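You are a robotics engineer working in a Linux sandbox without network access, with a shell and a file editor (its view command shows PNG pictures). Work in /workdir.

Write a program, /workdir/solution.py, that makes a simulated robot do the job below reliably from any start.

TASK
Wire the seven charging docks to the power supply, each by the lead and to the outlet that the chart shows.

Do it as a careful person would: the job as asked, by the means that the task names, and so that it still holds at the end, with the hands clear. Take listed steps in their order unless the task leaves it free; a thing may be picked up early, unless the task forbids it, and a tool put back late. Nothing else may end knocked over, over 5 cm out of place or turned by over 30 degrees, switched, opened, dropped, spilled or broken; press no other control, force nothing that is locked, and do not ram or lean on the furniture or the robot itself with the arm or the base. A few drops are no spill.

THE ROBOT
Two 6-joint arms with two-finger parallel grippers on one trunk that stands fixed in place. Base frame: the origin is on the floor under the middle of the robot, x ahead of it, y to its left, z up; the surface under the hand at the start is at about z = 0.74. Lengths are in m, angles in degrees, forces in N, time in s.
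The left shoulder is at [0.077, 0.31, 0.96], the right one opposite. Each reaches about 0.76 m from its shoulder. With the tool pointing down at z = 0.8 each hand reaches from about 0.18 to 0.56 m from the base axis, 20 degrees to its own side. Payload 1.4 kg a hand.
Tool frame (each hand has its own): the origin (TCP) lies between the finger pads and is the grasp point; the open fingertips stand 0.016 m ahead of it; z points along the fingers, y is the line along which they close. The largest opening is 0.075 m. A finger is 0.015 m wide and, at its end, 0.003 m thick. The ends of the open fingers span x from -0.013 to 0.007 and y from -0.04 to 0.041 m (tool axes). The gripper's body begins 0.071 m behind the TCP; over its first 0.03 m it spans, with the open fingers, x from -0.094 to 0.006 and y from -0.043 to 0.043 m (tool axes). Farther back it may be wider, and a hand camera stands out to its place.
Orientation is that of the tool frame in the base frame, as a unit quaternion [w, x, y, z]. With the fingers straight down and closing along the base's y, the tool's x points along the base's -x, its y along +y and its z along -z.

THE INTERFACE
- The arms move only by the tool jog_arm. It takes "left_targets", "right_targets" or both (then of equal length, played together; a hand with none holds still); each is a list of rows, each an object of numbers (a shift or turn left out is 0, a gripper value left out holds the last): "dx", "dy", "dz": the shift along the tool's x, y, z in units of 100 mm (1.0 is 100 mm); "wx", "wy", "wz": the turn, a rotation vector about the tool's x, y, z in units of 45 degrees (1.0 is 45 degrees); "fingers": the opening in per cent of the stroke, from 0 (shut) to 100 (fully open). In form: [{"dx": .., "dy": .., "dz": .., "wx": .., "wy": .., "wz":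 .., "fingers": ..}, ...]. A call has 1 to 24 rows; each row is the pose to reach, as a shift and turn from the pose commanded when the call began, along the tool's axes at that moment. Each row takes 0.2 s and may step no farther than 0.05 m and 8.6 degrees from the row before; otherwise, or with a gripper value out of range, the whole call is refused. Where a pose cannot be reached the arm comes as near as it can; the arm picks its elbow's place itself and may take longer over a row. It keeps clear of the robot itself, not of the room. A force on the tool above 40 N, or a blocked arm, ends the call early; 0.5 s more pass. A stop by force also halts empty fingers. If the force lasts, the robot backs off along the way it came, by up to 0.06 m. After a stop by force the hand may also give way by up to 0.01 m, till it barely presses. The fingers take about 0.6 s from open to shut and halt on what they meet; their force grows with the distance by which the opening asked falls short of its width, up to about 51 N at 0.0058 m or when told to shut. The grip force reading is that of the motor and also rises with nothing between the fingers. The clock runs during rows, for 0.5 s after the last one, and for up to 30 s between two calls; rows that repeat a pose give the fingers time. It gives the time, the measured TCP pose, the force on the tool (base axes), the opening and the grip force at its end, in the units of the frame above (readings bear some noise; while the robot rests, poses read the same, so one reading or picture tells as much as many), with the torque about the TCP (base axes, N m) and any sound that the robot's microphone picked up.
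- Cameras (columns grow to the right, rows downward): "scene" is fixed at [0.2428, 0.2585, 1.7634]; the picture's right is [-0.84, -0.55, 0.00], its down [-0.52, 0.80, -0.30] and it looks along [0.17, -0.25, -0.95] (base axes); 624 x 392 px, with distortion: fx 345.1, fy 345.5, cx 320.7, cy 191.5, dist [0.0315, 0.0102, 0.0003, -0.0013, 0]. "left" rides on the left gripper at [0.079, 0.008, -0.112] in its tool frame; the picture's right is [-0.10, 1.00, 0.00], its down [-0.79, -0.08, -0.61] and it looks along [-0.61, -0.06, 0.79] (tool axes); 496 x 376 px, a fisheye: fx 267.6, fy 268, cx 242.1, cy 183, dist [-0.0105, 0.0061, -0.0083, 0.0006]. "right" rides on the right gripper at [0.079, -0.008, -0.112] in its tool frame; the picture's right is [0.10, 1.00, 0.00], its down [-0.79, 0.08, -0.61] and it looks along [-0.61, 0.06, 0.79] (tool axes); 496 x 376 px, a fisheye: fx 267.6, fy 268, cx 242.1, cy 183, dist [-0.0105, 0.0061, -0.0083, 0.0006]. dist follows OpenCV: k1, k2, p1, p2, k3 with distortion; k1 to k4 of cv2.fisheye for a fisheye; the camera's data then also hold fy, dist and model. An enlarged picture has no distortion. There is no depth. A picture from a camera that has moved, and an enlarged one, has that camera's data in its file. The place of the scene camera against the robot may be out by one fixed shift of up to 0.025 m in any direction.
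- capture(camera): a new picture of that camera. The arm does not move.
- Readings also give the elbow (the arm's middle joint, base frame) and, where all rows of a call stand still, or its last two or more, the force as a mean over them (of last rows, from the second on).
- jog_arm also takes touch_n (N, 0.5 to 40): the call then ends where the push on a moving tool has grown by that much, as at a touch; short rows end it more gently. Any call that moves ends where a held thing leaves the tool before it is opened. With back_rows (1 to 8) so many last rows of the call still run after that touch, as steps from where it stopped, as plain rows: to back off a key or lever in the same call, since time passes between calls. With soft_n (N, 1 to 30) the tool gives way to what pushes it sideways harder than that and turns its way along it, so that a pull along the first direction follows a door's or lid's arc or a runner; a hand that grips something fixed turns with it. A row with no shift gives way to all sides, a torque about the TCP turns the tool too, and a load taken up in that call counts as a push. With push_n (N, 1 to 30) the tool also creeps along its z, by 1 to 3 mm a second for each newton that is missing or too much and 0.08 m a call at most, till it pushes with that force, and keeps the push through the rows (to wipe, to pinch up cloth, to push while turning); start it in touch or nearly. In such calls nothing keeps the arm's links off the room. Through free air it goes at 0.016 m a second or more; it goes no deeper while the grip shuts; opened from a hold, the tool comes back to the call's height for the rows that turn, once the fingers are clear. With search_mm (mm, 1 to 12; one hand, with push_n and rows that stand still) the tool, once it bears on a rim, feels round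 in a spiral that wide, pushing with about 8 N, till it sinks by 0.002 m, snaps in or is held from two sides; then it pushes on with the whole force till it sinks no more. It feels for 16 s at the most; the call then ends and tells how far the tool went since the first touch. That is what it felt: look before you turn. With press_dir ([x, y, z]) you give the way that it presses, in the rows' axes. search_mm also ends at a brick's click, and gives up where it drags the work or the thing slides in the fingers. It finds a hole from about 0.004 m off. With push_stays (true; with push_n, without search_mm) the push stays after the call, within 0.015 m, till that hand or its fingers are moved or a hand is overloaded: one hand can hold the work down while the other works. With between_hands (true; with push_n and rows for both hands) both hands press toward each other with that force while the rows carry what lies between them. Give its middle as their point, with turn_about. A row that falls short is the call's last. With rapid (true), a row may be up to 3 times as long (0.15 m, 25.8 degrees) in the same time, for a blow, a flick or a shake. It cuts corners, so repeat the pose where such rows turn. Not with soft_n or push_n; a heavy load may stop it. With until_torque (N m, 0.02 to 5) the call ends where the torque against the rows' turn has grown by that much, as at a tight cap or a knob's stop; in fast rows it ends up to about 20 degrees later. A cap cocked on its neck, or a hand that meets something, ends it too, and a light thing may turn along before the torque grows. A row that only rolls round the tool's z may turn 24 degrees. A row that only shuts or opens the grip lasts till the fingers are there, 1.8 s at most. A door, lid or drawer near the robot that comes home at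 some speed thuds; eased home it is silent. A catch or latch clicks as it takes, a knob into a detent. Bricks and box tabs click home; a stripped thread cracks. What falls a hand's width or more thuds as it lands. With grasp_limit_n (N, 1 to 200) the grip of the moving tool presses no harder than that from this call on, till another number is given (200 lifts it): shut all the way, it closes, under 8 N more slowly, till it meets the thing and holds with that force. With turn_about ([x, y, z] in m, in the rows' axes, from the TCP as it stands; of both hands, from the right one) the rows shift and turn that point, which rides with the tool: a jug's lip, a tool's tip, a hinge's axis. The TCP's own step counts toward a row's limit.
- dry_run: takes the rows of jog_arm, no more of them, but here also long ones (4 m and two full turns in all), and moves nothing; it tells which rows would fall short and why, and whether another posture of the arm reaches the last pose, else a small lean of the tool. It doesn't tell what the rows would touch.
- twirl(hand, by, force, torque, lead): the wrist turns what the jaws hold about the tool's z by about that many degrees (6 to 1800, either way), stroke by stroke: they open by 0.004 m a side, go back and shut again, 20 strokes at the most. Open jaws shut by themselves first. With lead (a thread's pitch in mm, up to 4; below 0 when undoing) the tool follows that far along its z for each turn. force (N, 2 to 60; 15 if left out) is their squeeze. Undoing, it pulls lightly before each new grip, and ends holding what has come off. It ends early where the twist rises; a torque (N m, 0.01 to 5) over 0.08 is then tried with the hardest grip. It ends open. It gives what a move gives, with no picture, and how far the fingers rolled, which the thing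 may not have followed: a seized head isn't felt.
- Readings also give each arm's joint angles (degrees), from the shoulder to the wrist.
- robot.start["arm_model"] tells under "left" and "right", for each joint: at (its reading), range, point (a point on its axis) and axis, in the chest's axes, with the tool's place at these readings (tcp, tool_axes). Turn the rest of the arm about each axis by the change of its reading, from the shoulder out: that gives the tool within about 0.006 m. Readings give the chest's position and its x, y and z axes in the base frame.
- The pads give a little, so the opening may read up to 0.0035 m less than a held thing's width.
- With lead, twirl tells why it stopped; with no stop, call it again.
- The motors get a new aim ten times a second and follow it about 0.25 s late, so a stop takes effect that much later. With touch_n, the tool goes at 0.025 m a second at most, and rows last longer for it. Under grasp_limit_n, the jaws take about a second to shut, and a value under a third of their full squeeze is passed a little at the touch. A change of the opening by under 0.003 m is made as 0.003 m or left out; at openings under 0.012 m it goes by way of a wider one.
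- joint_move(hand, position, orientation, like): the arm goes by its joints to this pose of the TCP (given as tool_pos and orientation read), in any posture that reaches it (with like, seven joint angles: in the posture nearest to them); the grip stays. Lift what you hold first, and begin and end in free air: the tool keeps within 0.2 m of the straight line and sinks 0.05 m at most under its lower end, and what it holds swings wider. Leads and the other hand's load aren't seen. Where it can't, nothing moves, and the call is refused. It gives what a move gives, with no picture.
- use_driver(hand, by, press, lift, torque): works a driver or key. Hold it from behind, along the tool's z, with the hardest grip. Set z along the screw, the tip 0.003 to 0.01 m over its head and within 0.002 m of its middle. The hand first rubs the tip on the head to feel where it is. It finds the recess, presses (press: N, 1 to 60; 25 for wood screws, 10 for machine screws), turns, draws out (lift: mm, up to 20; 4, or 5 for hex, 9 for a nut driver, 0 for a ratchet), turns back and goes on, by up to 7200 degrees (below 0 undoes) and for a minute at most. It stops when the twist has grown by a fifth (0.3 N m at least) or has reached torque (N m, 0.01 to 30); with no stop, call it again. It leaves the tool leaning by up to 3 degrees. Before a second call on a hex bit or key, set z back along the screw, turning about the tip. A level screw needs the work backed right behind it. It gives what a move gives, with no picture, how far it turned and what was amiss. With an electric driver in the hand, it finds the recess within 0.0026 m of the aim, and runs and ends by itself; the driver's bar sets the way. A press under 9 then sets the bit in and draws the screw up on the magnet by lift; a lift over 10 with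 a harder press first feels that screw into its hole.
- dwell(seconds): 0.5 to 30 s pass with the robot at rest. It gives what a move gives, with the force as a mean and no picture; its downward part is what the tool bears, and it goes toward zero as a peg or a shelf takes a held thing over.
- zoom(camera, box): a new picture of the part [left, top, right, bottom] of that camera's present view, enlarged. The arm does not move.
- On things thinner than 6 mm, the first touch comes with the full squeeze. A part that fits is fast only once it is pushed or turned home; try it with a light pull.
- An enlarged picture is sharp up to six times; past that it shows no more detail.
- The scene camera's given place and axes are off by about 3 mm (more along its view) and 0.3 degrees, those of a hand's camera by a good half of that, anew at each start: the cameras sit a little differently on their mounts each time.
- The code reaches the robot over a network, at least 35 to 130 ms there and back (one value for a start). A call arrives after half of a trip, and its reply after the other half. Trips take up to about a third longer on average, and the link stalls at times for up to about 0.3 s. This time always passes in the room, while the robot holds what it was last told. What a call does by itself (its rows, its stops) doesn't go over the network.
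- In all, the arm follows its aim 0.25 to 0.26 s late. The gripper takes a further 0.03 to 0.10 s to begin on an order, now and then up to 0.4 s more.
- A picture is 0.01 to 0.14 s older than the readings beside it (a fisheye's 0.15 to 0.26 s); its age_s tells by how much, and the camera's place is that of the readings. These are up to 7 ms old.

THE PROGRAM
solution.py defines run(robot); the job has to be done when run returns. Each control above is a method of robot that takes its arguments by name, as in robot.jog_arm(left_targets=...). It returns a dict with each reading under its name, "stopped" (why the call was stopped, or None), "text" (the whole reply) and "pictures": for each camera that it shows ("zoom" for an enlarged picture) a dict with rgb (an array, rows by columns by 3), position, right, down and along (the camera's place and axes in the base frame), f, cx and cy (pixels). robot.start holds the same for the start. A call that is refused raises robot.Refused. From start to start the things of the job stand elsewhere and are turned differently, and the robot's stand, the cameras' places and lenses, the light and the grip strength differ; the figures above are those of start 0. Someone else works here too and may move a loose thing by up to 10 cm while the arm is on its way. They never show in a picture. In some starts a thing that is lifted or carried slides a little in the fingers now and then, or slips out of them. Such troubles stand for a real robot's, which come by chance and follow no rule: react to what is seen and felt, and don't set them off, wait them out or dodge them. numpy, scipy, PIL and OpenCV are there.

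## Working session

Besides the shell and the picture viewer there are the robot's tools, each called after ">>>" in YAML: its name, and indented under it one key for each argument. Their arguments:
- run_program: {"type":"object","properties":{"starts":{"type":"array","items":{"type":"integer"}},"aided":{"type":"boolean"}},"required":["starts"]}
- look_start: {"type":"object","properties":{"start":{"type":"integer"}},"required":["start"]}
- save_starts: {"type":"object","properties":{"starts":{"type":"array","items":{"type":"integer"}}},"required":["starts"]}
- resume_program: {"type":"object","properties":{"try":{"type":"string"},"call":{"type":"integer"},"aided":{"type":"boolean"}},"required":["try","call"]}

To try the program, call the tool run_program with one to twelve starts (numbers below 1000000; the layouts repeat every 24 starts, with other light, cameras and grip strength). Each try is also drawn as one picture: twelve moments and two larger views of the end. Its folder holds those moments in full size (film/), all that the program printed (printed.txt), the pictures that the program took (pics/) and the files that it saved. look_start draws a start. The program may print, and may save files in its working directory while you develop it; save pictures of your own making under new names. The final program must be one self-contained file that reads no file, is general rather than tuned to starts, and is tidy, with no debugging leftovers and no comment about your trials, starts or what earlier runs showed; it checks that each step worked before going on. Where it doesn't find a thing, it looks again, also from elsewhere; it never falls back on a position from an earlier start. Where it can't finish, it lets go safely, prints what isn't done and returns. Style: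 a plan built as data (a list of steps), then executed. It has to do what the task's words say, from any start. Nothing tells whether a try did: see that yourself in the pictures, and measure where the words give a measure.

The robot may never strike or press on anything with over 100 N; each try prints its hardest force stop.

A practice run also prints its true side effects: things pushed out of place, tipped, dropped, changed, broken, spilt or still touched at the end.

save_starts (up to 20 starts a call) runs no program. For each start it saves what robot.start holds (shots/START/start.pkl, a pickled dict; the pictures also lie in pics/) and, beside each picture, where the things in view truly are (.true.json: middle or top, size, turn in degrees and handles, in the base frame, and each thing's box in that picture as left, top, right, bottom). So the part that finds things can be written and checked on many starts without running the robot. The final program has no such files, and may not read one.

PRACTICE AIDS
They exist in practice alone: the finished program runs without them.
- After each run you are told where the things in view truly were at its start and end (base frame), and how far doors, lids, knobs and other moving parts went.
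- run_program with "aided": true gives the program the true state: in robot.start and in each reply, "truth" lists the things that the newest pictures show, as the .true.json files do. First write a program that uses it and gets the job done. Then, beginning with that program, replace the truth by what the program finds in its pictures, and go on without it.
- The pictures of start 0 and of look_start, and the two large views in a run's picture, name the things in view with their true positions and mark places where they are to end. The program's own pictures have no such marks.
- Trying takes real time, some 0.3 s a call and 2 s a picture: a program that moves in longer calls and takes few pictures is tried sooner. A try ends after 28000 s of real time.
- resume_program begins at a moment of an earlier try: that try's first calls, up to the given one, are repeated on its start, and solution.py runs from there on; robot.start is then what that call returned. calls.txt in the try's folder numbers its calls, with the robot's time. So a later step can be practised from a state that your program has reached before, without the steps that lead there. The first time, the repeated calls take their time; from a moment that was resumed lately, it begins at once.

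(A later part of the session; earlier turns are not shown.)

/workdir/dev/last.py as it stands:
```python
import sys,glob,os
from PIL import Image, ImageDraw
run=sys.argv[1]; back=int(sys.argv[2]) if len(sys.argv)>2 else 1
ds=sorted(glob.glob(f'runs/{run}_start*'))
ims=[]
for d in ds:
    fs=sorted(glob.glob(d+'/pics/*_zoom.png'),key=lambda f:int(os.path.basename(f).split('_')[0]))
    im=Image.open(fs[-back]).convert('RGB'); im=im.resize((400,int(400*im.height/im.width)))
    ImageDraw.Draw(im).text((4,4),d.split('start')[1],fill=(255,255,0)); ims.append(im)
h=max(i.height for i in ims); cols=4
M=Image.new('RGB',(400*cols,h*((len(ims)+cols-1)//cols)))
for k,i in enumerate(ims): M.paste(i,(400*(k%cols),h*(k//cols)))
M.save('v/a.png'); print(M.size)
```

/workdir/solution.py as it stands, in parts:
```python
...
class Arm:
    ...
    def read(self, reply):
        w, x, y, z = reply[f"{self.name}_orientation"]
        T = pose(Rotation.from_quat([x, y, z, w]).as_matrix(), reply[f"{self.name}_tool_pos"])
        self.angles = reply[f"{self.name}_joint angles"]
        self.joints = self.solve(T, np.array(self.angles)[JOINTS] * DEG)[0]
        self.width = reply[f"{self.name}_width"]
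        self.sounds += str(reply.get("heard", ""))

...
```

View /workdir/v/b.png

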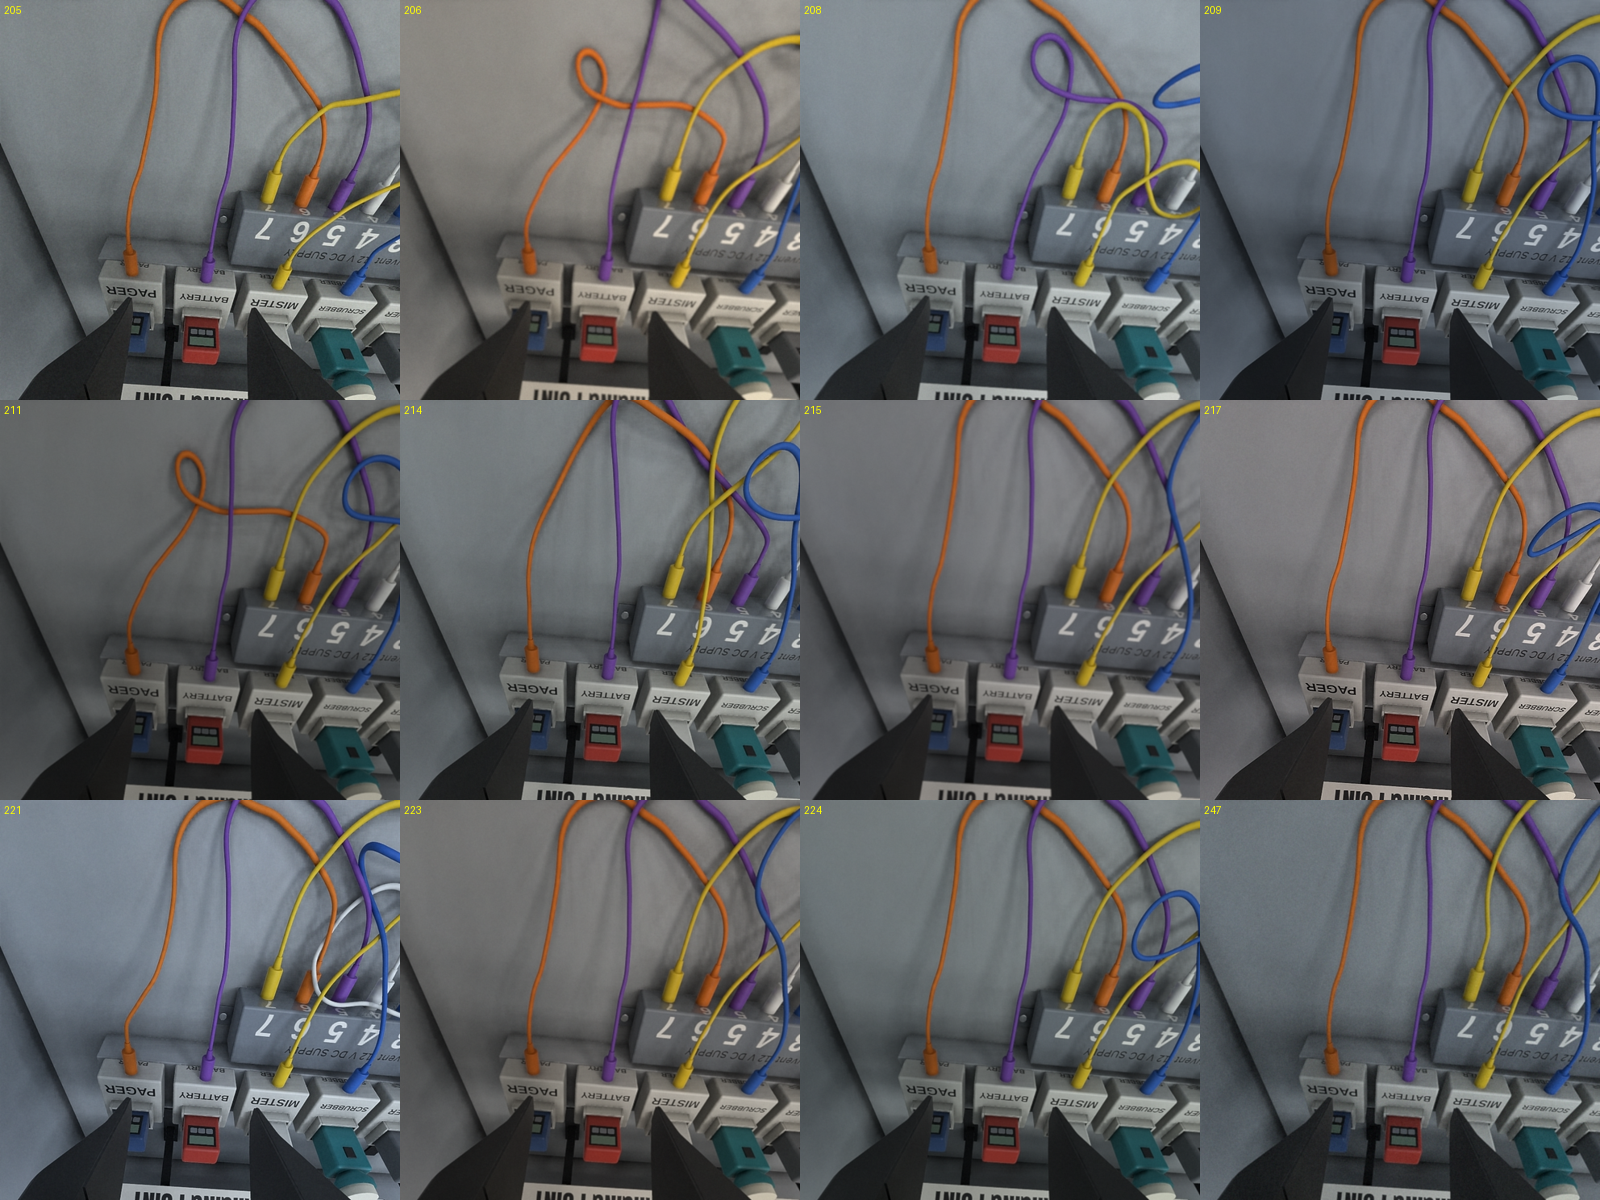

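>>> run_program:
  starts: [204,207,210,212,213,216,218,219,220,222,225,226]

```text
start 204: the program ran to its end; ended at 974 s after 662 calls; force stops 0; side effects: none; picture: runs/036_start204/film.png
truly, at the start (base frame, m): red lead middle [0.393, 0.224, 0.743]; red plug middle [0.486, 0.26, 0.747], turned 125.0 degrees; red plug middle [0.512, 0.222, 0.747], turned 125.0 degrees; blue lead middle [0.281, 0.196, 0.743]; blue plug middle [0.397, 0.178, 0.747], turned 70.0 degrees; blue plug middle [0.381, 0.135, 0.747], turned 70.0 degrees; yellow lead middle [0.281, 0.078, 0.743]; yellow plug middle [0.397, 0.095, 0.747], turned 87.0 degrees; yellow plug middle [0.394, 0.049, 0.747], turned 87.0 degrees; green lead middle [0.347, 0.02, 0.743]; green plug middle [0.466, 0.003, 0.747], turned 54.0 degrees; green plug middle [0.439, -0.034, 0.747], turned 54.0 degrees; white lead middle [0.279, -0.092, 0.743]; white plug middle [0.396, -0.095, 0.747], turned 77.0 degrees; white plug middle [0.386, -0.14, 0.747], turned 77.0 degrees; orange lead middle [0.311, -0.22, 0.743]
truly, at the end (base frame, m): red lead middle [0.445, 0.188, 0.767]; red plug middle [0.556, 0.16, 0.819], turned 90.0 degrees; red plug middle [0.481, 0.1, 0.764], turned 90.0 degrees; blue lead middle [0.436, -0.044, 0.776]; blue plug middle [0.556, -0.02, 0.819], turned 90.0 degrees; blue plug middle [0.48, 0.021, 0.764], turned 89.0 degrees; yellow lead middle [0.425, -0.085, 0.769]; yellow plug middle [0.556, -0.11, 0.819], turned 90.0 degrees; yellow plug middle [0.481, -0.14, 0.764], turned 90.0 degrees; green lead middle [0.44, 0.175, 0.781]; green plug middle [0.481, 0.06, 0.764], turned 89.0 degrees; green plug middle [0.556, 0.25, 0.819], turned 90.0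 degrees; white lead middle [0.437, 0.066, 0.77]; white plug middle [0.481, -0.02, 0.764], turned 90.0 degrees; white plug middle [0.556, 0.07, 0.819], turned 90.0 degrees; orange lead middle [0.424, -0.215, 0.767]
14 of 14 plugs are seen to be fully in

start 207: the program ran to its end; ended at 1361 s after 868 calls; force stops 0; side effects: none; picture: runs/036_start207/film.png
truly, at the start (base frame, m): red lead middle [0.273, 0.183, 0.743]; red plug middle [0.351, 0.27, 0.747], turned 126.0 degrees; red plug middle [0.379, 0.233, 0.747], turned 126.0 degrees; blue lead middle [0.395, 0.216, 0.744]; blue plug middle [0.503, 0.259, 0.747], turned 101.0 degrees; blue plug middle [0.511, 0.213, 0.747], turned 101.0 degrees; yellow lead middle [0.305, 0.046, 0.743]; yellow plug middle [0.401, 0.113, 0.747], turned 114.0 degrees; yellow plug middle [0.419, 0.071, 0.747], turned 114.0 degrees; green lead middle [0.299, -0.029, 0.743]; green plug middle [0.407, 0.018, 0.747], turned 102.0 degrees; green plug middle [0.417, -0.027, 0.747], turned 102.0 degrees; white lead middle [0.328, -0.094, 0.743]; white plug middle [0.442, -0.066, 0.747], turned 93.0 degrees; white plug middle [0.444, -0.112, 0.747], turned 93.0 degrees; orange lead middle [0.253, -0.158, 0.743]
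truly, at the end (base frame, m): red lead middle [0.42, 0.167, 0.766]; red plug middle [0.555, 0.161, 0.818], turned 87.0 degrees; red plug middle [0.481, 0.1, 0.764], turned 90.0 degrees; blue lead middle [0.441, -0.04, 0.782]; blue plug middle [0.481, 0.02, 0.764], turned -91.0 degrees; blue plug middle [0.556, -0.02, 0.819], turned -90.0 degrees; yellow lead middle [0.424, -0.088, 0.768]; yellow plug middle [0.556, -0.11, 0.819], turned 90.0 degrees; yellow plug middle [0.481, -0.14, 0.764], turned 90.0 degrees; green lead middle [0.436, 0.174, 0.778]; green plug middle [0.481, 0.061, 0.764], turned 89.0 degrees; green plug middle [0.556, 0.25, 0.819], turned 90.0 degrees; white lead middle [0.435, 0.065, 0.771]; white plug middle [0.481, -0.02, 0.764], turned 90.0 degrees; white plug middle [0.556, 0.07, 0.819], turned 90.0 degrees; orange lead middle [0.424, -0.215, 0.767]
wire blue: the blue plug sits badly in the fingers
wire blue: the blue lead is snagged
14 of 14 plugs are seen to be fully in

start 210: the program ran to its end; ended at 1073 s after 717 calls; force stops 0; side effects: none; picture: runs/036_start210/film.png
truly, at the start (base frame, m): red lead middle [0.398, 0.259, 0.743]; red plug middle [0.515, 0.269, 0.747], turned 83.0 degrees; red plug middle [0.51, 0.223, 0.747], turned 83.0 degrees; blue lead middle [0.27, 0.151, 0.743]; blue plug middle [0.385, 0.178, 0.747], turned 92.0 degrees; blue plug middle [0.386, 0.132, 0.747], turned 92.0 degrees; yellow lead middle [0.366, 0.105, 0.743]; yellow plug middle [0.466, 0.166, 0.747], turned 79.0 degrees; yellow plug middle [0.457, 0.12, 0.747], turned 79.0 degrees; green lead middle [0.315, 0.004, 0.743]; green plug middle [0.432, -0.001, 0.747], turned 77.0 degrees; green plug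 middle [0.421, -0.045, 0.747], turned 77.0 degrees; white lead middle [0.325, -0.091, 0.743]; white plug middle [0.442, -0.09, 0.747], turned 79.0 degrees; white plug middle [0.434, -0.135, 0.747], turned 79.0 degrees; orange lead middle [0.429, -0.256, 0.743]
truly, at the end (base frame, m): red lead middle [0.423, 0.168, 0.768]; red plug middle [0.556, 0.16, 0.819], turned 90.0 degrees; red plug middle [0.481, 0.1, 0.764], turned 90.0 degrees; blue lead middle [0.422, -0.035, 0.77]; blue plug middle [0.481, 0.02, 0.764], turned 90.0 degrees; blue plug middle [0.556, -0.02, 0.819], turned 90.0 degrees; yellow lead middle [0.424, -0.15, 0.776]; yellow plug middle [0.556, -0.11, 0.819], turned 89.0 degrees; yellow plug middle [0.48, -0.14, 0.764], turned 90.0 degrees; green lead middle [0.436, 0.174, 0.777]; green plug middle [0.481, 0.06, 0.764], turned 90.0 degrees; green plug middle [0.556, 0.25, 0.819], turned 90.0 degrees; white lead middle [0.434, 0.065, 0.773]; white plug middle [0.481, -0.02, 0.764], turned 90.0 degrees; white plug middle [0.556, 0.07, 0.819], turned 90.0 degrees; orange lead middle [0.423, -0.206, 0.769]
14 of 14 plugs are seen to be fully in

start 212: the program ran to its end; ended at 1089 s after 732 calls; force stops 0; side effects: none; picture: runs/036_start212/film.png
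truly, at the start (base frame, m): red lead middle [0.411, 0.076, 0.743]; red plug middle [0.519, 0.114, 0.747], turned 104.0 degrees; red plug middle [0.53, 0.069, 0.747], turned 104.0 degrees; blue lead middle [0.265, 0.03, 0.743]; blue plug middle [0.382, 0.037, 0.747], turned 82.0 degrees; blue plug middle [0.376, -0.008, 0.747], turned 82.0 degrees; yellow lead middle [0.293, -0.104, 0.743]; yellow plug middle [0.404, -0.064, 0.747], turned 98.0 degrees; yellow plug middle [0.41, -0.11, 0.747], turned 98.0 degrees; green lead middle [0.31, -0.18, 0.743]; green plug middle [0.425, -0.153, 0.747], turned 92.0 degrees; green plug middle [0.426, -0.199, 0.747], turned 92.0 degrees; white lead middle [0.271, -0.288, 0.745]; white plug middle [0.381, -0.247, 0.747], turned 101.0 degrees; white plug middle [0.387, -0.29, 0.748], turned 95.0 degrees; orange lead middle [0.312, -0.329, 0.743]
truly, at the end (base frame, m): red lead middle [0.428, 0.024, 0.767]; red plug middle [0.556, 0.01, 0.819], turned 90.0 degrees; red plug middle [0.481, -0.05, 0.764], turned 89.0 degrees; blue lead middle [0.436, -0.193, 0.777]; blue plug middle [0.555, -0.17, 0.819], turned -87.0 degrees; blue plug middle [0.481, -0.13, 0.764], turned 90.0 degrees; yellow lead middle [0.427, -0.234, 0.768]; yellow plug middle [0.556, -0.26, 0.818], turned 90.0 degrees; yellow plug middle [0.481, -0.29, 0.764], turned 90.0 degrees; green lead middle [0.436, 0.025, 0.777]; green plug middle [0.481, -0.09, 0.764], turned 89.0 degrees; green plug middle [0.556, 0.1, 0.819], turned 90.0 degrees; white lead middle [0.44, -0.082, 0.767]; white plug middle [0.481, -0.17, 0.764], turned 89.0 degrees; white plug middle [0.556, -0.08, 0.819], turned 90.0 degrees; orange lead middle [0.424, -0.366, 0.767]
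wire blue: the fingers do not have the blue cable alone
14 of 14 plugs are seen to be fully in

start 213: the program ran to its end; ended at 1252 s after 803 calls; force stops 0; side effects: none; picture: runs/036_start213/film.png
truly, at the start (base frame, m): red lead middle [0.291, 0.261, 0.743]; red plug middle [0.4, 0.303, 0.747], turned 100.0 degrees; red plug middle [0.408, 0.258, 0.747], turned 100.0 degrees; blue lead middle [0.3, 0.182, 0.743]; blue plug middle [0.416, 0.202, 0.747], turned 89.0 degrees; blue plug middle [0.415, 0.156, 0.747], turned 89.0 degrees; yellow lead middle [0.275, 0.058, 0.743]; yellow plug middle [0.389, 0.084, 0.747], turned 92.0 degrees; yellow plug middle [0.391, 0.038, 0.747], turned 92.0 degrees; green lead middle [0.343, -0.013, 0.743]; green plug middle [0.458, 0.009, 0.747], turned 89.0 degrees; green plug middle [0.458, -0.037, 0.747], turned 89.0 degrees; white lead middle [0.258, -0.13, 0.743]; white plug middle [0.364, -0.08, 0.747], turned 104.0 degrees; white plug middle [0.375, -0.125, 0.747], turned 104.0 degrees; orange lead middle [0.343, -0.156, 0.748]
truly, at the end (base frame, m): red lead middle [0.423, 0.169, 0.769]; red plug middle [0.556, 0.16, 0.819], turned 90.0 degrees; red plug middle [0.481, 0.1, 0.764], turned 90.0 degrees; blue lead middle [0.438, -0.044, 0.774]; blue plug middle [0.555, -0.02, 0.818], turned 91.0 degrees; blue plug middle [0.481, 0.02, 0.764], turned 90.0 degrees; yellow lead middle [0.425, -0.088, 0.769]; yellow plug middle [0.556, -0.11, 0.819], turned 89.0 degrees; yellow plug middle [0.481, -0.14, 0.764], turned 90.0 degrees; green lead middle [0.437, 0.174, 0.776]; green plug middle [0.481, 0.06, 0.764], turned 90.0 degrees; green plug middle [0.556, 0.25, 0.818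], turned 90.0 degrees; white lead middle [0.433, 0.064, 0.774]; white plug middle [0.481, -0.02, 0.763], turned 90.0 degrees; white plug middle [0.556, 0.07, 0.819], turned 90.0 degrees; orange lead middle [0.422, -0.217, 0.768]
wire white: the fingers missed the white plug
14 of 14 plugs are seen to be fully in

start 216: the program ran to its end; ended at 1078 s after 737 calls; force stops 0; side effects: none; picture: runs/036_start216/film.png
truly, at the start (base frame, m): red lead middle [0.388, 0.211, 0.743]; red plug middle [0.491, 0.239, 0.747], turned 111.0 degrees; red plug middle [0.508, 0.196, 0.747], turned 111.0 degrees; blue lead middle [0.257, 0.155, 0.743]; blue plug middle [0.37, 0.186, 0.747], turned 94.0 degrees; blue plug middle [0.373, 0.141, 0.747], turned 94.0 degrees; yellow lead middle [0.337, 0.069, 0.743]; yellow plug middle [0.451, 0.094, 0.747], turned 91.0 degrees; yellow plug middle [0.452, 0.048, 0.747], turned 91.0 degrees; green lead middle [0.311, -0.026, 0.743]; green plug middle [0.423, 0.009, 0.747], turned 96.0 degrees; green plug middle [0.427, -0.036, 0.747], turned 96.0 degrees; white lead middle [0.291, -0.103, 0.743]; white plug middle [0.407, -0.091, 0.747], turned 84.0 degrees; white plug middle [0.403, -0.137, 0.747], turned 84.0 degrees; orange lead middle [0.329, -0.184, 0.743]
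truly, at the end (base frame, m): red lead middle [0.444, 0.189, 0.767]; red plug middle [0.556, 0.16, 0.819], turned 90.0 degrees; red plug middle [0.48, 0.101, 0.764], turned 88.0 degrees; blue lead middle [0.437, -0.044, 0.777]; blue plug middle [0.556, -0.02, 0.819], turned 89.0 degrees; blue plug middle [0.481, 0.02, 0.764], turned 89.0 degrees; yellow lead middle [0.425, -0.086, 0.769]; yellow plug middle [0.556, -0.11, 0.819], turned 89.0 degrees; yellow plug middle [0.481, -0.14, 0.764], turned 90.0 degrees; green lead middle [0.433, 0.175, 0.778]; green plug middle [0.481, 0.061, 0.764], turned 88.0 degrees; green plug middle [0.556, 0.25, 0.819], turned 90.0 degrees; white lead middle [0.435, 0.065, 0.772]; white plug middle [0.481, -0.02, 0.764], turned 91.0 degrees; white plug middle [0.556, 0.07, 0.819], turned 89.0 degrees; orange lead middle [0.424, -0.216, 0.767]
14 of 14 plugs are seen to be fully in

start 218: the program ran to its end; ended at 1274 s after 813 calls; force stops 0; side effects: none; picture: runs/036_start218/film.png
truly, at the start (base frame, m): red lead middle [0.368, 0.134, 0.743]; red plug middle [0.466, 0.199, 0.747], turned 112.0 degrees; red plug middle [0.483, 0.156, 0.747], turned 112.0 degrees; blue lead middle [0.25, 0.065, 0.743]; blue plug middle [0.365, 0.063, 0.747], turned 80.0 degrees; blue plug middle [0.362, 0.045, 0.747], turned 90.0 degrees; yellow lead middle [0.332, -0.008, 0.743]; yellow plug middle [0.449, -0.008, 0.747], turned 79.0 degrees; yellow plug middle [0.439, -0.053, 0.747], turned 78.0 degrees; green lead middle [0.279, -0.111, 0.743]; green plug middle [0.395, -0.097, 0.747], turned 86.0 degrees; green plug middle [0.392, -0.143, 0.747], turned 86.0 degrees; white lead middle [0.256, -0.208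, 0.743]; white plug middle [0.371, -0.186, 0.747], turned 90.0 degrees; white plug middle [0.37, -0.232, 0.747], turned 90.0 degrees; orange lead middle [0.426, -0.331, 0.744]
truly, at the end (base frame, m): red lead middle [0.424, 0.071, 0.768]; red plug middle [0.556, 0.06, 0.819], turned 90.0 degrees; red plug middle [0.481, 0.0, 0.764], turned 89.0 degrees; blue lead middle [0.429, -0.14, 0.794]; blue plug middle [0.556, -0.12, 0.819], turned 90.0 degrees; blue plug middle [0.48, -0.08, 0.764], turned 91.0 degrees; yellow lead middle [0.424, -0.187, 0.769]; yellow plug middle [0.556, -0.21, 0.819], turned 90.0 degrees; yellow plug middle [0.481, -0.24, 0.764], turned 90.0 degrees; green lead middle [0.436, 0.074, 0.777]; green plug middle [0.481, -0.04, 0.764], turned 89.0 degrees; green plug middle [0.556, 0.15, 0.819], turned 90.0 degrees; white lead middle [0.434, -0.035, 0.773]; white plug middle [0.481, -0.12, 0.764], turned 89.0 degrees; white plug middle [0.556, -0.03, 0.819], turned 90.0 degrees; orange lead middle [0.428, -0.288, 0.769]
wire orange: the fingers missed the orange plug
14 of 14 plugs are seen to be fully in

start 219: the program ran to its end; ended at 1048 s after 723 calls; force stops 0; side effects: none; picture: runs/036_start219/film.png
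truly, at the start (base frame, m): red lead middle [0.408, 0.228, 0.743]; red plug middle [0.499, 0.228, 0.747], turned 113.0 degrees; red plug middle [0.517, 0.186, 0.747], turned 113.0 degrees; blue lead middle [0.317, 0.176, 0.743]; blue plug middle [0.431, 0.203, 0.747], turned 92.0 degrees; blue plug middle [0.433, 0.157, 0.747], turned 92.0 degrees; yellow lead middle [0.274, 0.053, 0.743]; yellow plug middle [0.381, 0.102, 0.747], turned 103.0 degrees; yellow plug middle [0.391, 0.057, 0.747], turned 103.0 degrees; green lead middle [0.354, 0.009, 0.743]; green plug middle [0.456, 0.072, 0.747], turned 101.0 degrees; green plug middle [0.465, 0.027, 0.747], turned 101.0 degrees; white lead middle [0.297, -0.143, 0.743]; white plug middle [0.393, -0.076, 0.747], turned 114.0 degrees; white plug middle [0.412, -0.118, 0.747], turned 114.0 degrees; orange lead middle [0.41, -0.311, 0.743]
truly, at the end (base frame, m): red lead middle [0.462, 0.199, 0.767]; red plug middle [0.556, 0.16, 0.819], turned 90.0 degrees; red plug middle [0.481, 0.1, 0.764], turned 90.0 degrees; blue lead middle [0.424, -0.032, 0.776]; blue plug middle [0.556, -0.02, 0.819], turned 90.0 degrees; blue plug middle [0.481, 0.02, 0.764], turned 90.0 degrees; yellow lead middle [0.428, -0.09, 0.77]; yellow plug middle [0.481, -0.14, 0.764], turned 90.0 degrees; yellow plug middle [0.556, -0.11, 0.818], turned 90.0 degrees; green lead middle [0.439, 0.17, 0.777]; green plug middle [0.481, 0.06, 0.764], turned 90.0 degrees; green plug middle [0.556, 0.25, 0.819], turned 90.0 degrees; white lead middle [0.44, 0.067, 0.768]; white plug middle [0.48, -0.019, 0.764], turned 87.0 degrees; white plug middle [0.556, 0.07, 0.819], turned 90.0 degrees; orange lead middle [0.424, -0.215, 0.767]
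wire yellow: the fingers do not have the yellow cable alone
14 of 14 plugs are seen to be fully in

start 220: the program ran to its end; ended at 1100 s after 743 calls; force stops 0; side effects: none; picture: runs/036_start220/film.png
truly, at the start (base frame, m): red lead middle [0.423, 0.164, 0.743]; red plug middle [0.506, 0.245, 0.747], turned 122.0 degrees; red plug middle [0.533, 0.208, 0.747], turned 124.0 degrees; blue lead middle [0.338, 0.167, 0.744]; blue plug middle [0.454, 0.179, 0.748], turned 82.0 degrees; blue plug middle [0.451, 0.13, 0.748], turned 80.0 degrees; yellow lead middle [0.298, 0.086, 0.743]; yellow plug middle [0.415, 0.092, 0.747], turned 81.0 degrees; yellow plug middle [0.408, 0.046, 0.747], turned 81.0 degrees; green lead middle [0.291, -0.002, 0.743]; green plug middle [0.408, 0.003, 0.747], turned 81.0 degrees; green plug middle [0.401, -0.042, 0.747], turned 81.0 degrees; white lead middle [0.309, -0.098, 0.743]; white plug middle [0.426, -0.099, 0.747], turned 78.0 degrees; white plug middle [0.417, -0.144, 0.747], turned 78.0 degrees; orange lead middle [0.338, -0.193, 0.743]
truly, at the end (base frame, m): red lead middle [0.441, 0.175, 0.77]; red plug middle [0.481, 0.1, 0.764], turned 90.0 degrees; red plug middle [0.556, 0.16, 0.819], turned 90.0 degrees; blue lead middle [0.421, -0.031, 0.77]; blue plug middle [0.481, 0.02, 0.764], turned 89.0 degrees; blue plug middle [0.556, -0.02, 0.819], turned 91.0 degrees; yellow lead middle [0.425, -0.086, 0.768]; yellow plug middle [0.556, -0.11, 0.819], turned 90.0 degrees; yellow plug middle [0.481, -0.14, 0.764], turned 90.0 degrees; green lead middle [0.436, 0.175, 0.774]; green plug middle [0.481, 0.06, 0.764], turned 90.0 degrees; green plug middle [0.556, 0.25,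 0.819], turned 90.0 degrees; white lead middle [0.436, 0.065, 0.77]; white plug middle [0.481, -0.02, 0.764], turned 90.0 degrees; white plug middle [0.556, 0.07, 0.819], turned 90.0 degrees; orange lead middle [0.424, -0.215, 0.767]
wire red: the fingers missed the red plug
14 of 14 plugs are seen to be fully in

start 222: the program ran to its end; ended at 1210 s after 792 calls; force stops 0; side effects: none; picture: runs/036_start222/film.png
truly, at the start (base frame, m): red lead middle [0.417, 0.108, 0.743]; red plug middle [0.498, 0.194, 0.747], turned 124.0 degrees; red plug middle [0.523, 0.156, 0.747], turned 124.0 degrees; blue lead middle [0.287, 0.153, 0.743]; blue plug middle [0.393, 0.103, 0.747], turned 53.0 degrees; blue plug middle [0.366, 0.068, 0.747], turned 55.0 degrees; yellow lead middle [0.286, 0.03, 0.743]; yellow plug middle [0.402, 0.011, 0.747], turned 69.0 degrees; yellow plug middle [0.385, -0.032, 0.747], turned 69.0 degrees; green lead middle [0.351, -0.06, 0.743]; green plug middle [0.466, -0.082, 0.747], turned 68.0 degrees; green plug middle [0.449, -0.125, 0.747], turned 68.0 degrees; white lead middle [0.31, -0.226, 0.743]; white plug middle [0.424, -0.199, 0.747], turned 92.0 degrees; white plug middle [0.426, -0.244, 0.747], turned 92.0 degrees; orange lead middle [0.335, -0.321, 0.745]
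truly, at the end (base frame, m): red lead middle [0.422, 0.065, 0.768]; red plug middle [0.556, 0.06, 0.819], turned 90.0 degrees; red plug middle [0.481, 0.0, 0.764], turned 90.0 degrees; blue lead middle [0.441, -0.142, 0.774]; blue plug middle [0.556, -0.12, 0.819], turned 90.0 degrees; blue plug middle [0.48, -0.08, 0.765], turned 89.0 degrees; yellow lead middle [0.425, -0.187, 0.768]; yellow plug middle [0.556, -0.21, 0.819], turned 89.0 degrees; yellow plug middle [0.481, -0.24, 0.764], turned 90.0 degrees; green lead middle [0.437, 0.074, 0.777]; green plug middle [0.481, -0.04, 0.764], turned 89.0 degrees; green plug middle [0.556, 0.15, 0.819], turned 90.0 degrees; white lead middle [0.434, -0.035, 0.775]; white plug middle [0.481, -0.12, 0.764], turned 90.0 degrees; white plug middle [0.556, -0.03, 0.819], turned 91.0 degrees; orange lead middle [0.425, -0.318, 0.767]
14 of 14 plugs are seen to be fully in

start 225: the program ran to its end; ended at 1239 s after 841 calls; force stops 0; side effects: none; picture: runs/036_start225/film.png
truly, at the start (base frame, m): red lead middle [0.281, 0.147, 0.743]; red plug middle [0.398, 0.125, 0.747], turned 63.0 degrees; red plug middle [0.377, 0.083, 0.747], turned 63.0 degrees; blue lead middle [0.348, -0.006, 0.743]; blue plug middle [0.456, 0.039, 0.747], turned 101.0 degrees; blue plug middle [0.465, -0.006, 0.747], turned 101.0 degrees; yellow lead middle [0.255, -0.104, 0.743]; yellow plug middle [0.366, -0.068, 0.747], turned 97.0 degrees; yellow plug middle [0.372, -0.113, 0.747], turned 97.0 degrees; green lead middle [0.357, -0.154, 0.743]; white lead middle [0.325, -0.288, 0.743]; white plug middle [0.428, -0.233, 0.747], turned 107.0 degrees; white plug middle [0.442, -0.276, 0.747], turned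 107.0 degrees; orange lead middle [0.403, -0.374, 0.743]; orange plug middle [0.52, -0.372, 0.747], turned 79.0 degrees; orange plug middle [0.511, -0.418, 0.747], turned 79.0 degrees
truly, at the end (base frame, m): red lead middle [0.419, 0.005, 0.769]; red plug middle [0.556, 0.01, 0.819], turned 90.0 degrees; red plug middle [0.481, -0.05, 0.764], turned 90.0 degrees; blue lead middle [0.421, -0.184, 0.77]; blue plug middle [0.481, -0.13, 0.764], turned 90.0 degrees; blue plug middle [0.556, -0.17, 0.819], turned 90.0 degrees; yellow lead middle [0.424, -0.237, 0.768]; yellow plug middle [0.556, -0.26, 0.819], turned 90.0 degrees; yellow plug middle [0.481, -0.29, 0.764], turned 90.0 degrees; green lead middle [0.438, 0.024, 0.774]; green plug middle [0.481, -0.089, 0.764], turned 88.0 degrees; green plug middle [0.556, 0.1, 0.819], turned 90.0 degrees; white lead middle [0.434, -0.085, 0.772]; white plug middle [0.481, -0.17, 0.764], turned 89.0 degrees; white plug middle [0.556, -0.08, 0.819], turned 90.0 degrees; orange lead middle [0.424, -0.365, 0.767]
wire blue: the right arm was stopped on its way
14 of 14 plugs are seen to be fully in

start 226: the program ran to its end; ended at 1891 s after 1242 calls; force stops 0; side effects: none; picture: runs/036_start226/film.png
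truly, at the start (base frame, m): red lead middle [0.258, 0.16, 0.743]; red plug middle [0.367, 0.203, 0.747], turned 100.0 degrees; red plug middle [0.375, 0.158, 0.747], turned 100.0 degrees; blue lead middle [0.333, 0.03, 0.743]; blue plug middle [0.441, 0.076, 0.747], turned 102.0 degrees; blue plug middle [0.45, 0.031, 0.747], turned 102.0 degrees; yellow lead middle [0.259, -0.001, 0.744]; yellow plug middle [0.376, -0.008, 0.748], turned 77.0 degrees; yellow plug middle [0.365, -0.051, 0.747], turned 77.0 degrees; green lead middle [0.341, -0.098, 0.743]; green plug middle [0.448, -0.046, 0.747], turned 98.0 degrees; green plug middle [0.454, -0.091, 0.747], turned 98.0 degrees; white lead middle [0.258, -0.204, 0.745]; white plug middle [0.372, -0.174, 0.747], turned 98.0 degrees; white plug middle [0.373, -0.212, 0.748], turned 92.0 degrees; orange lead middle [0.268, -0.222, 0.744]
truly, at the end (base frame, m): red lead middle [0.423, 0.069, 0.768]; red plug middle [0.556, 0.06, 0.819], turned 90.0 degrees; red plug middle [0.481, 0.0, 0.764], turned 90.0 degrees; blue lead middle [0.438, -0.142, 0.774]; blue plug middle [0.556, -0.12, 0.819], turned 90.0 degrees; blue plug middle [0.48, -0.08, 0.763], turned 89.0 degrees; yellow lead middle [0.426, -0.186, 0.767]; yellow plug middle [0.556, -0.21, 0.819], turned 89.0 degrees; yellow plug middle [0.481, -0.24, 0.764], turned 90.0 degrees; green lead middle [0.439, 0.073, 0.775]; green plug middle [0.481, -0.04, 0.764], turned 90.0 degrees; green plug middle [0.556, 0.15, 0.818], turned 90.0 degrees; white lead middle [0.461, -0.132, 0.774]; white plug middle [0.481, -0.12, 0.764], turned 90.0 degrees; white plug middle [0.555, -0.031, 0.819], turned 93.0 degrees; orange lead middle [0.424, -0.312, 0.767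]
wire blue: the blue plug does not go into outlet 3
wire blue: the blue plug does not go into outlet 3
wire blue: the blue plug does not go into outlet 3
reseat outlet 3: the fingers missed the blue plug
14 of 14 plugs are seen to be fully in
```

```bash
cd /workdir; python3 dev/last.py 036; cmp solution.py dev/solution_clean_35.py && cmp solution.py runs/036_start226/solution.py && echo same; grep -n -i "pickle\|truth\|say(\|start [0-9]\|trial\|debug\| open(" solution.py; grep -c . runs/03[56]_*/printed.txt | awk -F: '$2>1' | wc -l; cat runs/03[56]_*/printed.txt | sed 's/^[^:]*: //; s/red\|green\|blue\|white\|yellow\|orange\|purple/X/' | sort | uniq -c
```

```text
(1600, 1200)
same
14
     24 14 of 14 plugs are seen to be fully in
      1 gave up on move_back X
      3 the X cable is no longer where it was
      2 the X lead is snagged
      3 the X plug does not go into outlet 3
      1 the X plug has shifted in the fingers
      1 the X plug is no longer where it was
      2 the X plug sits badly in the fingers
      4 the fingers do not have the X cable alone
      5 the fingers missed the X plug
      4 the right arm was stopped on its way
```

View /workdir/v/a.png

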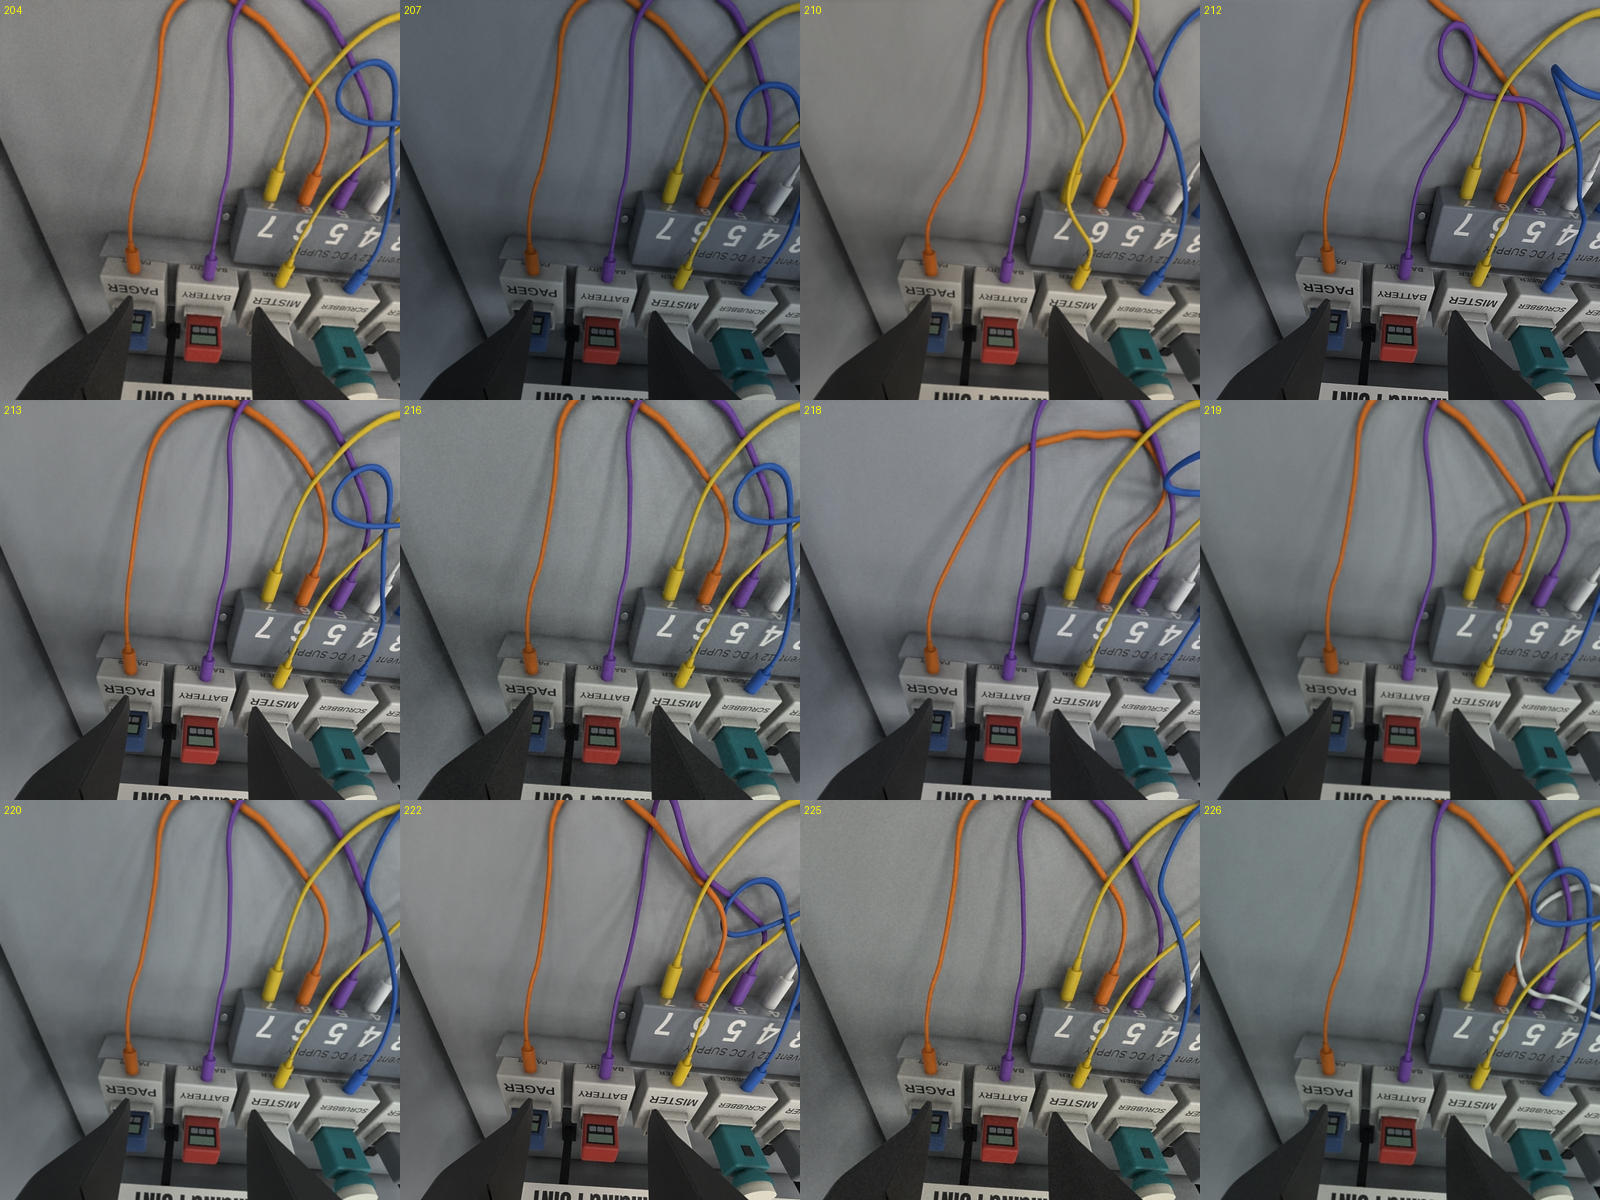

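```bash
cd /workdir && cmp solution.py dev/solution_clean_35.py && echo same && python3 -c "import ast;ast.parse(open('solution.py').read());print('parses')" && wc -l solution.py && grep -nE "truth|open\(|pickle|imwrite|imread" solution.py | head
```

```text
same
parses
1724 solution.py
```

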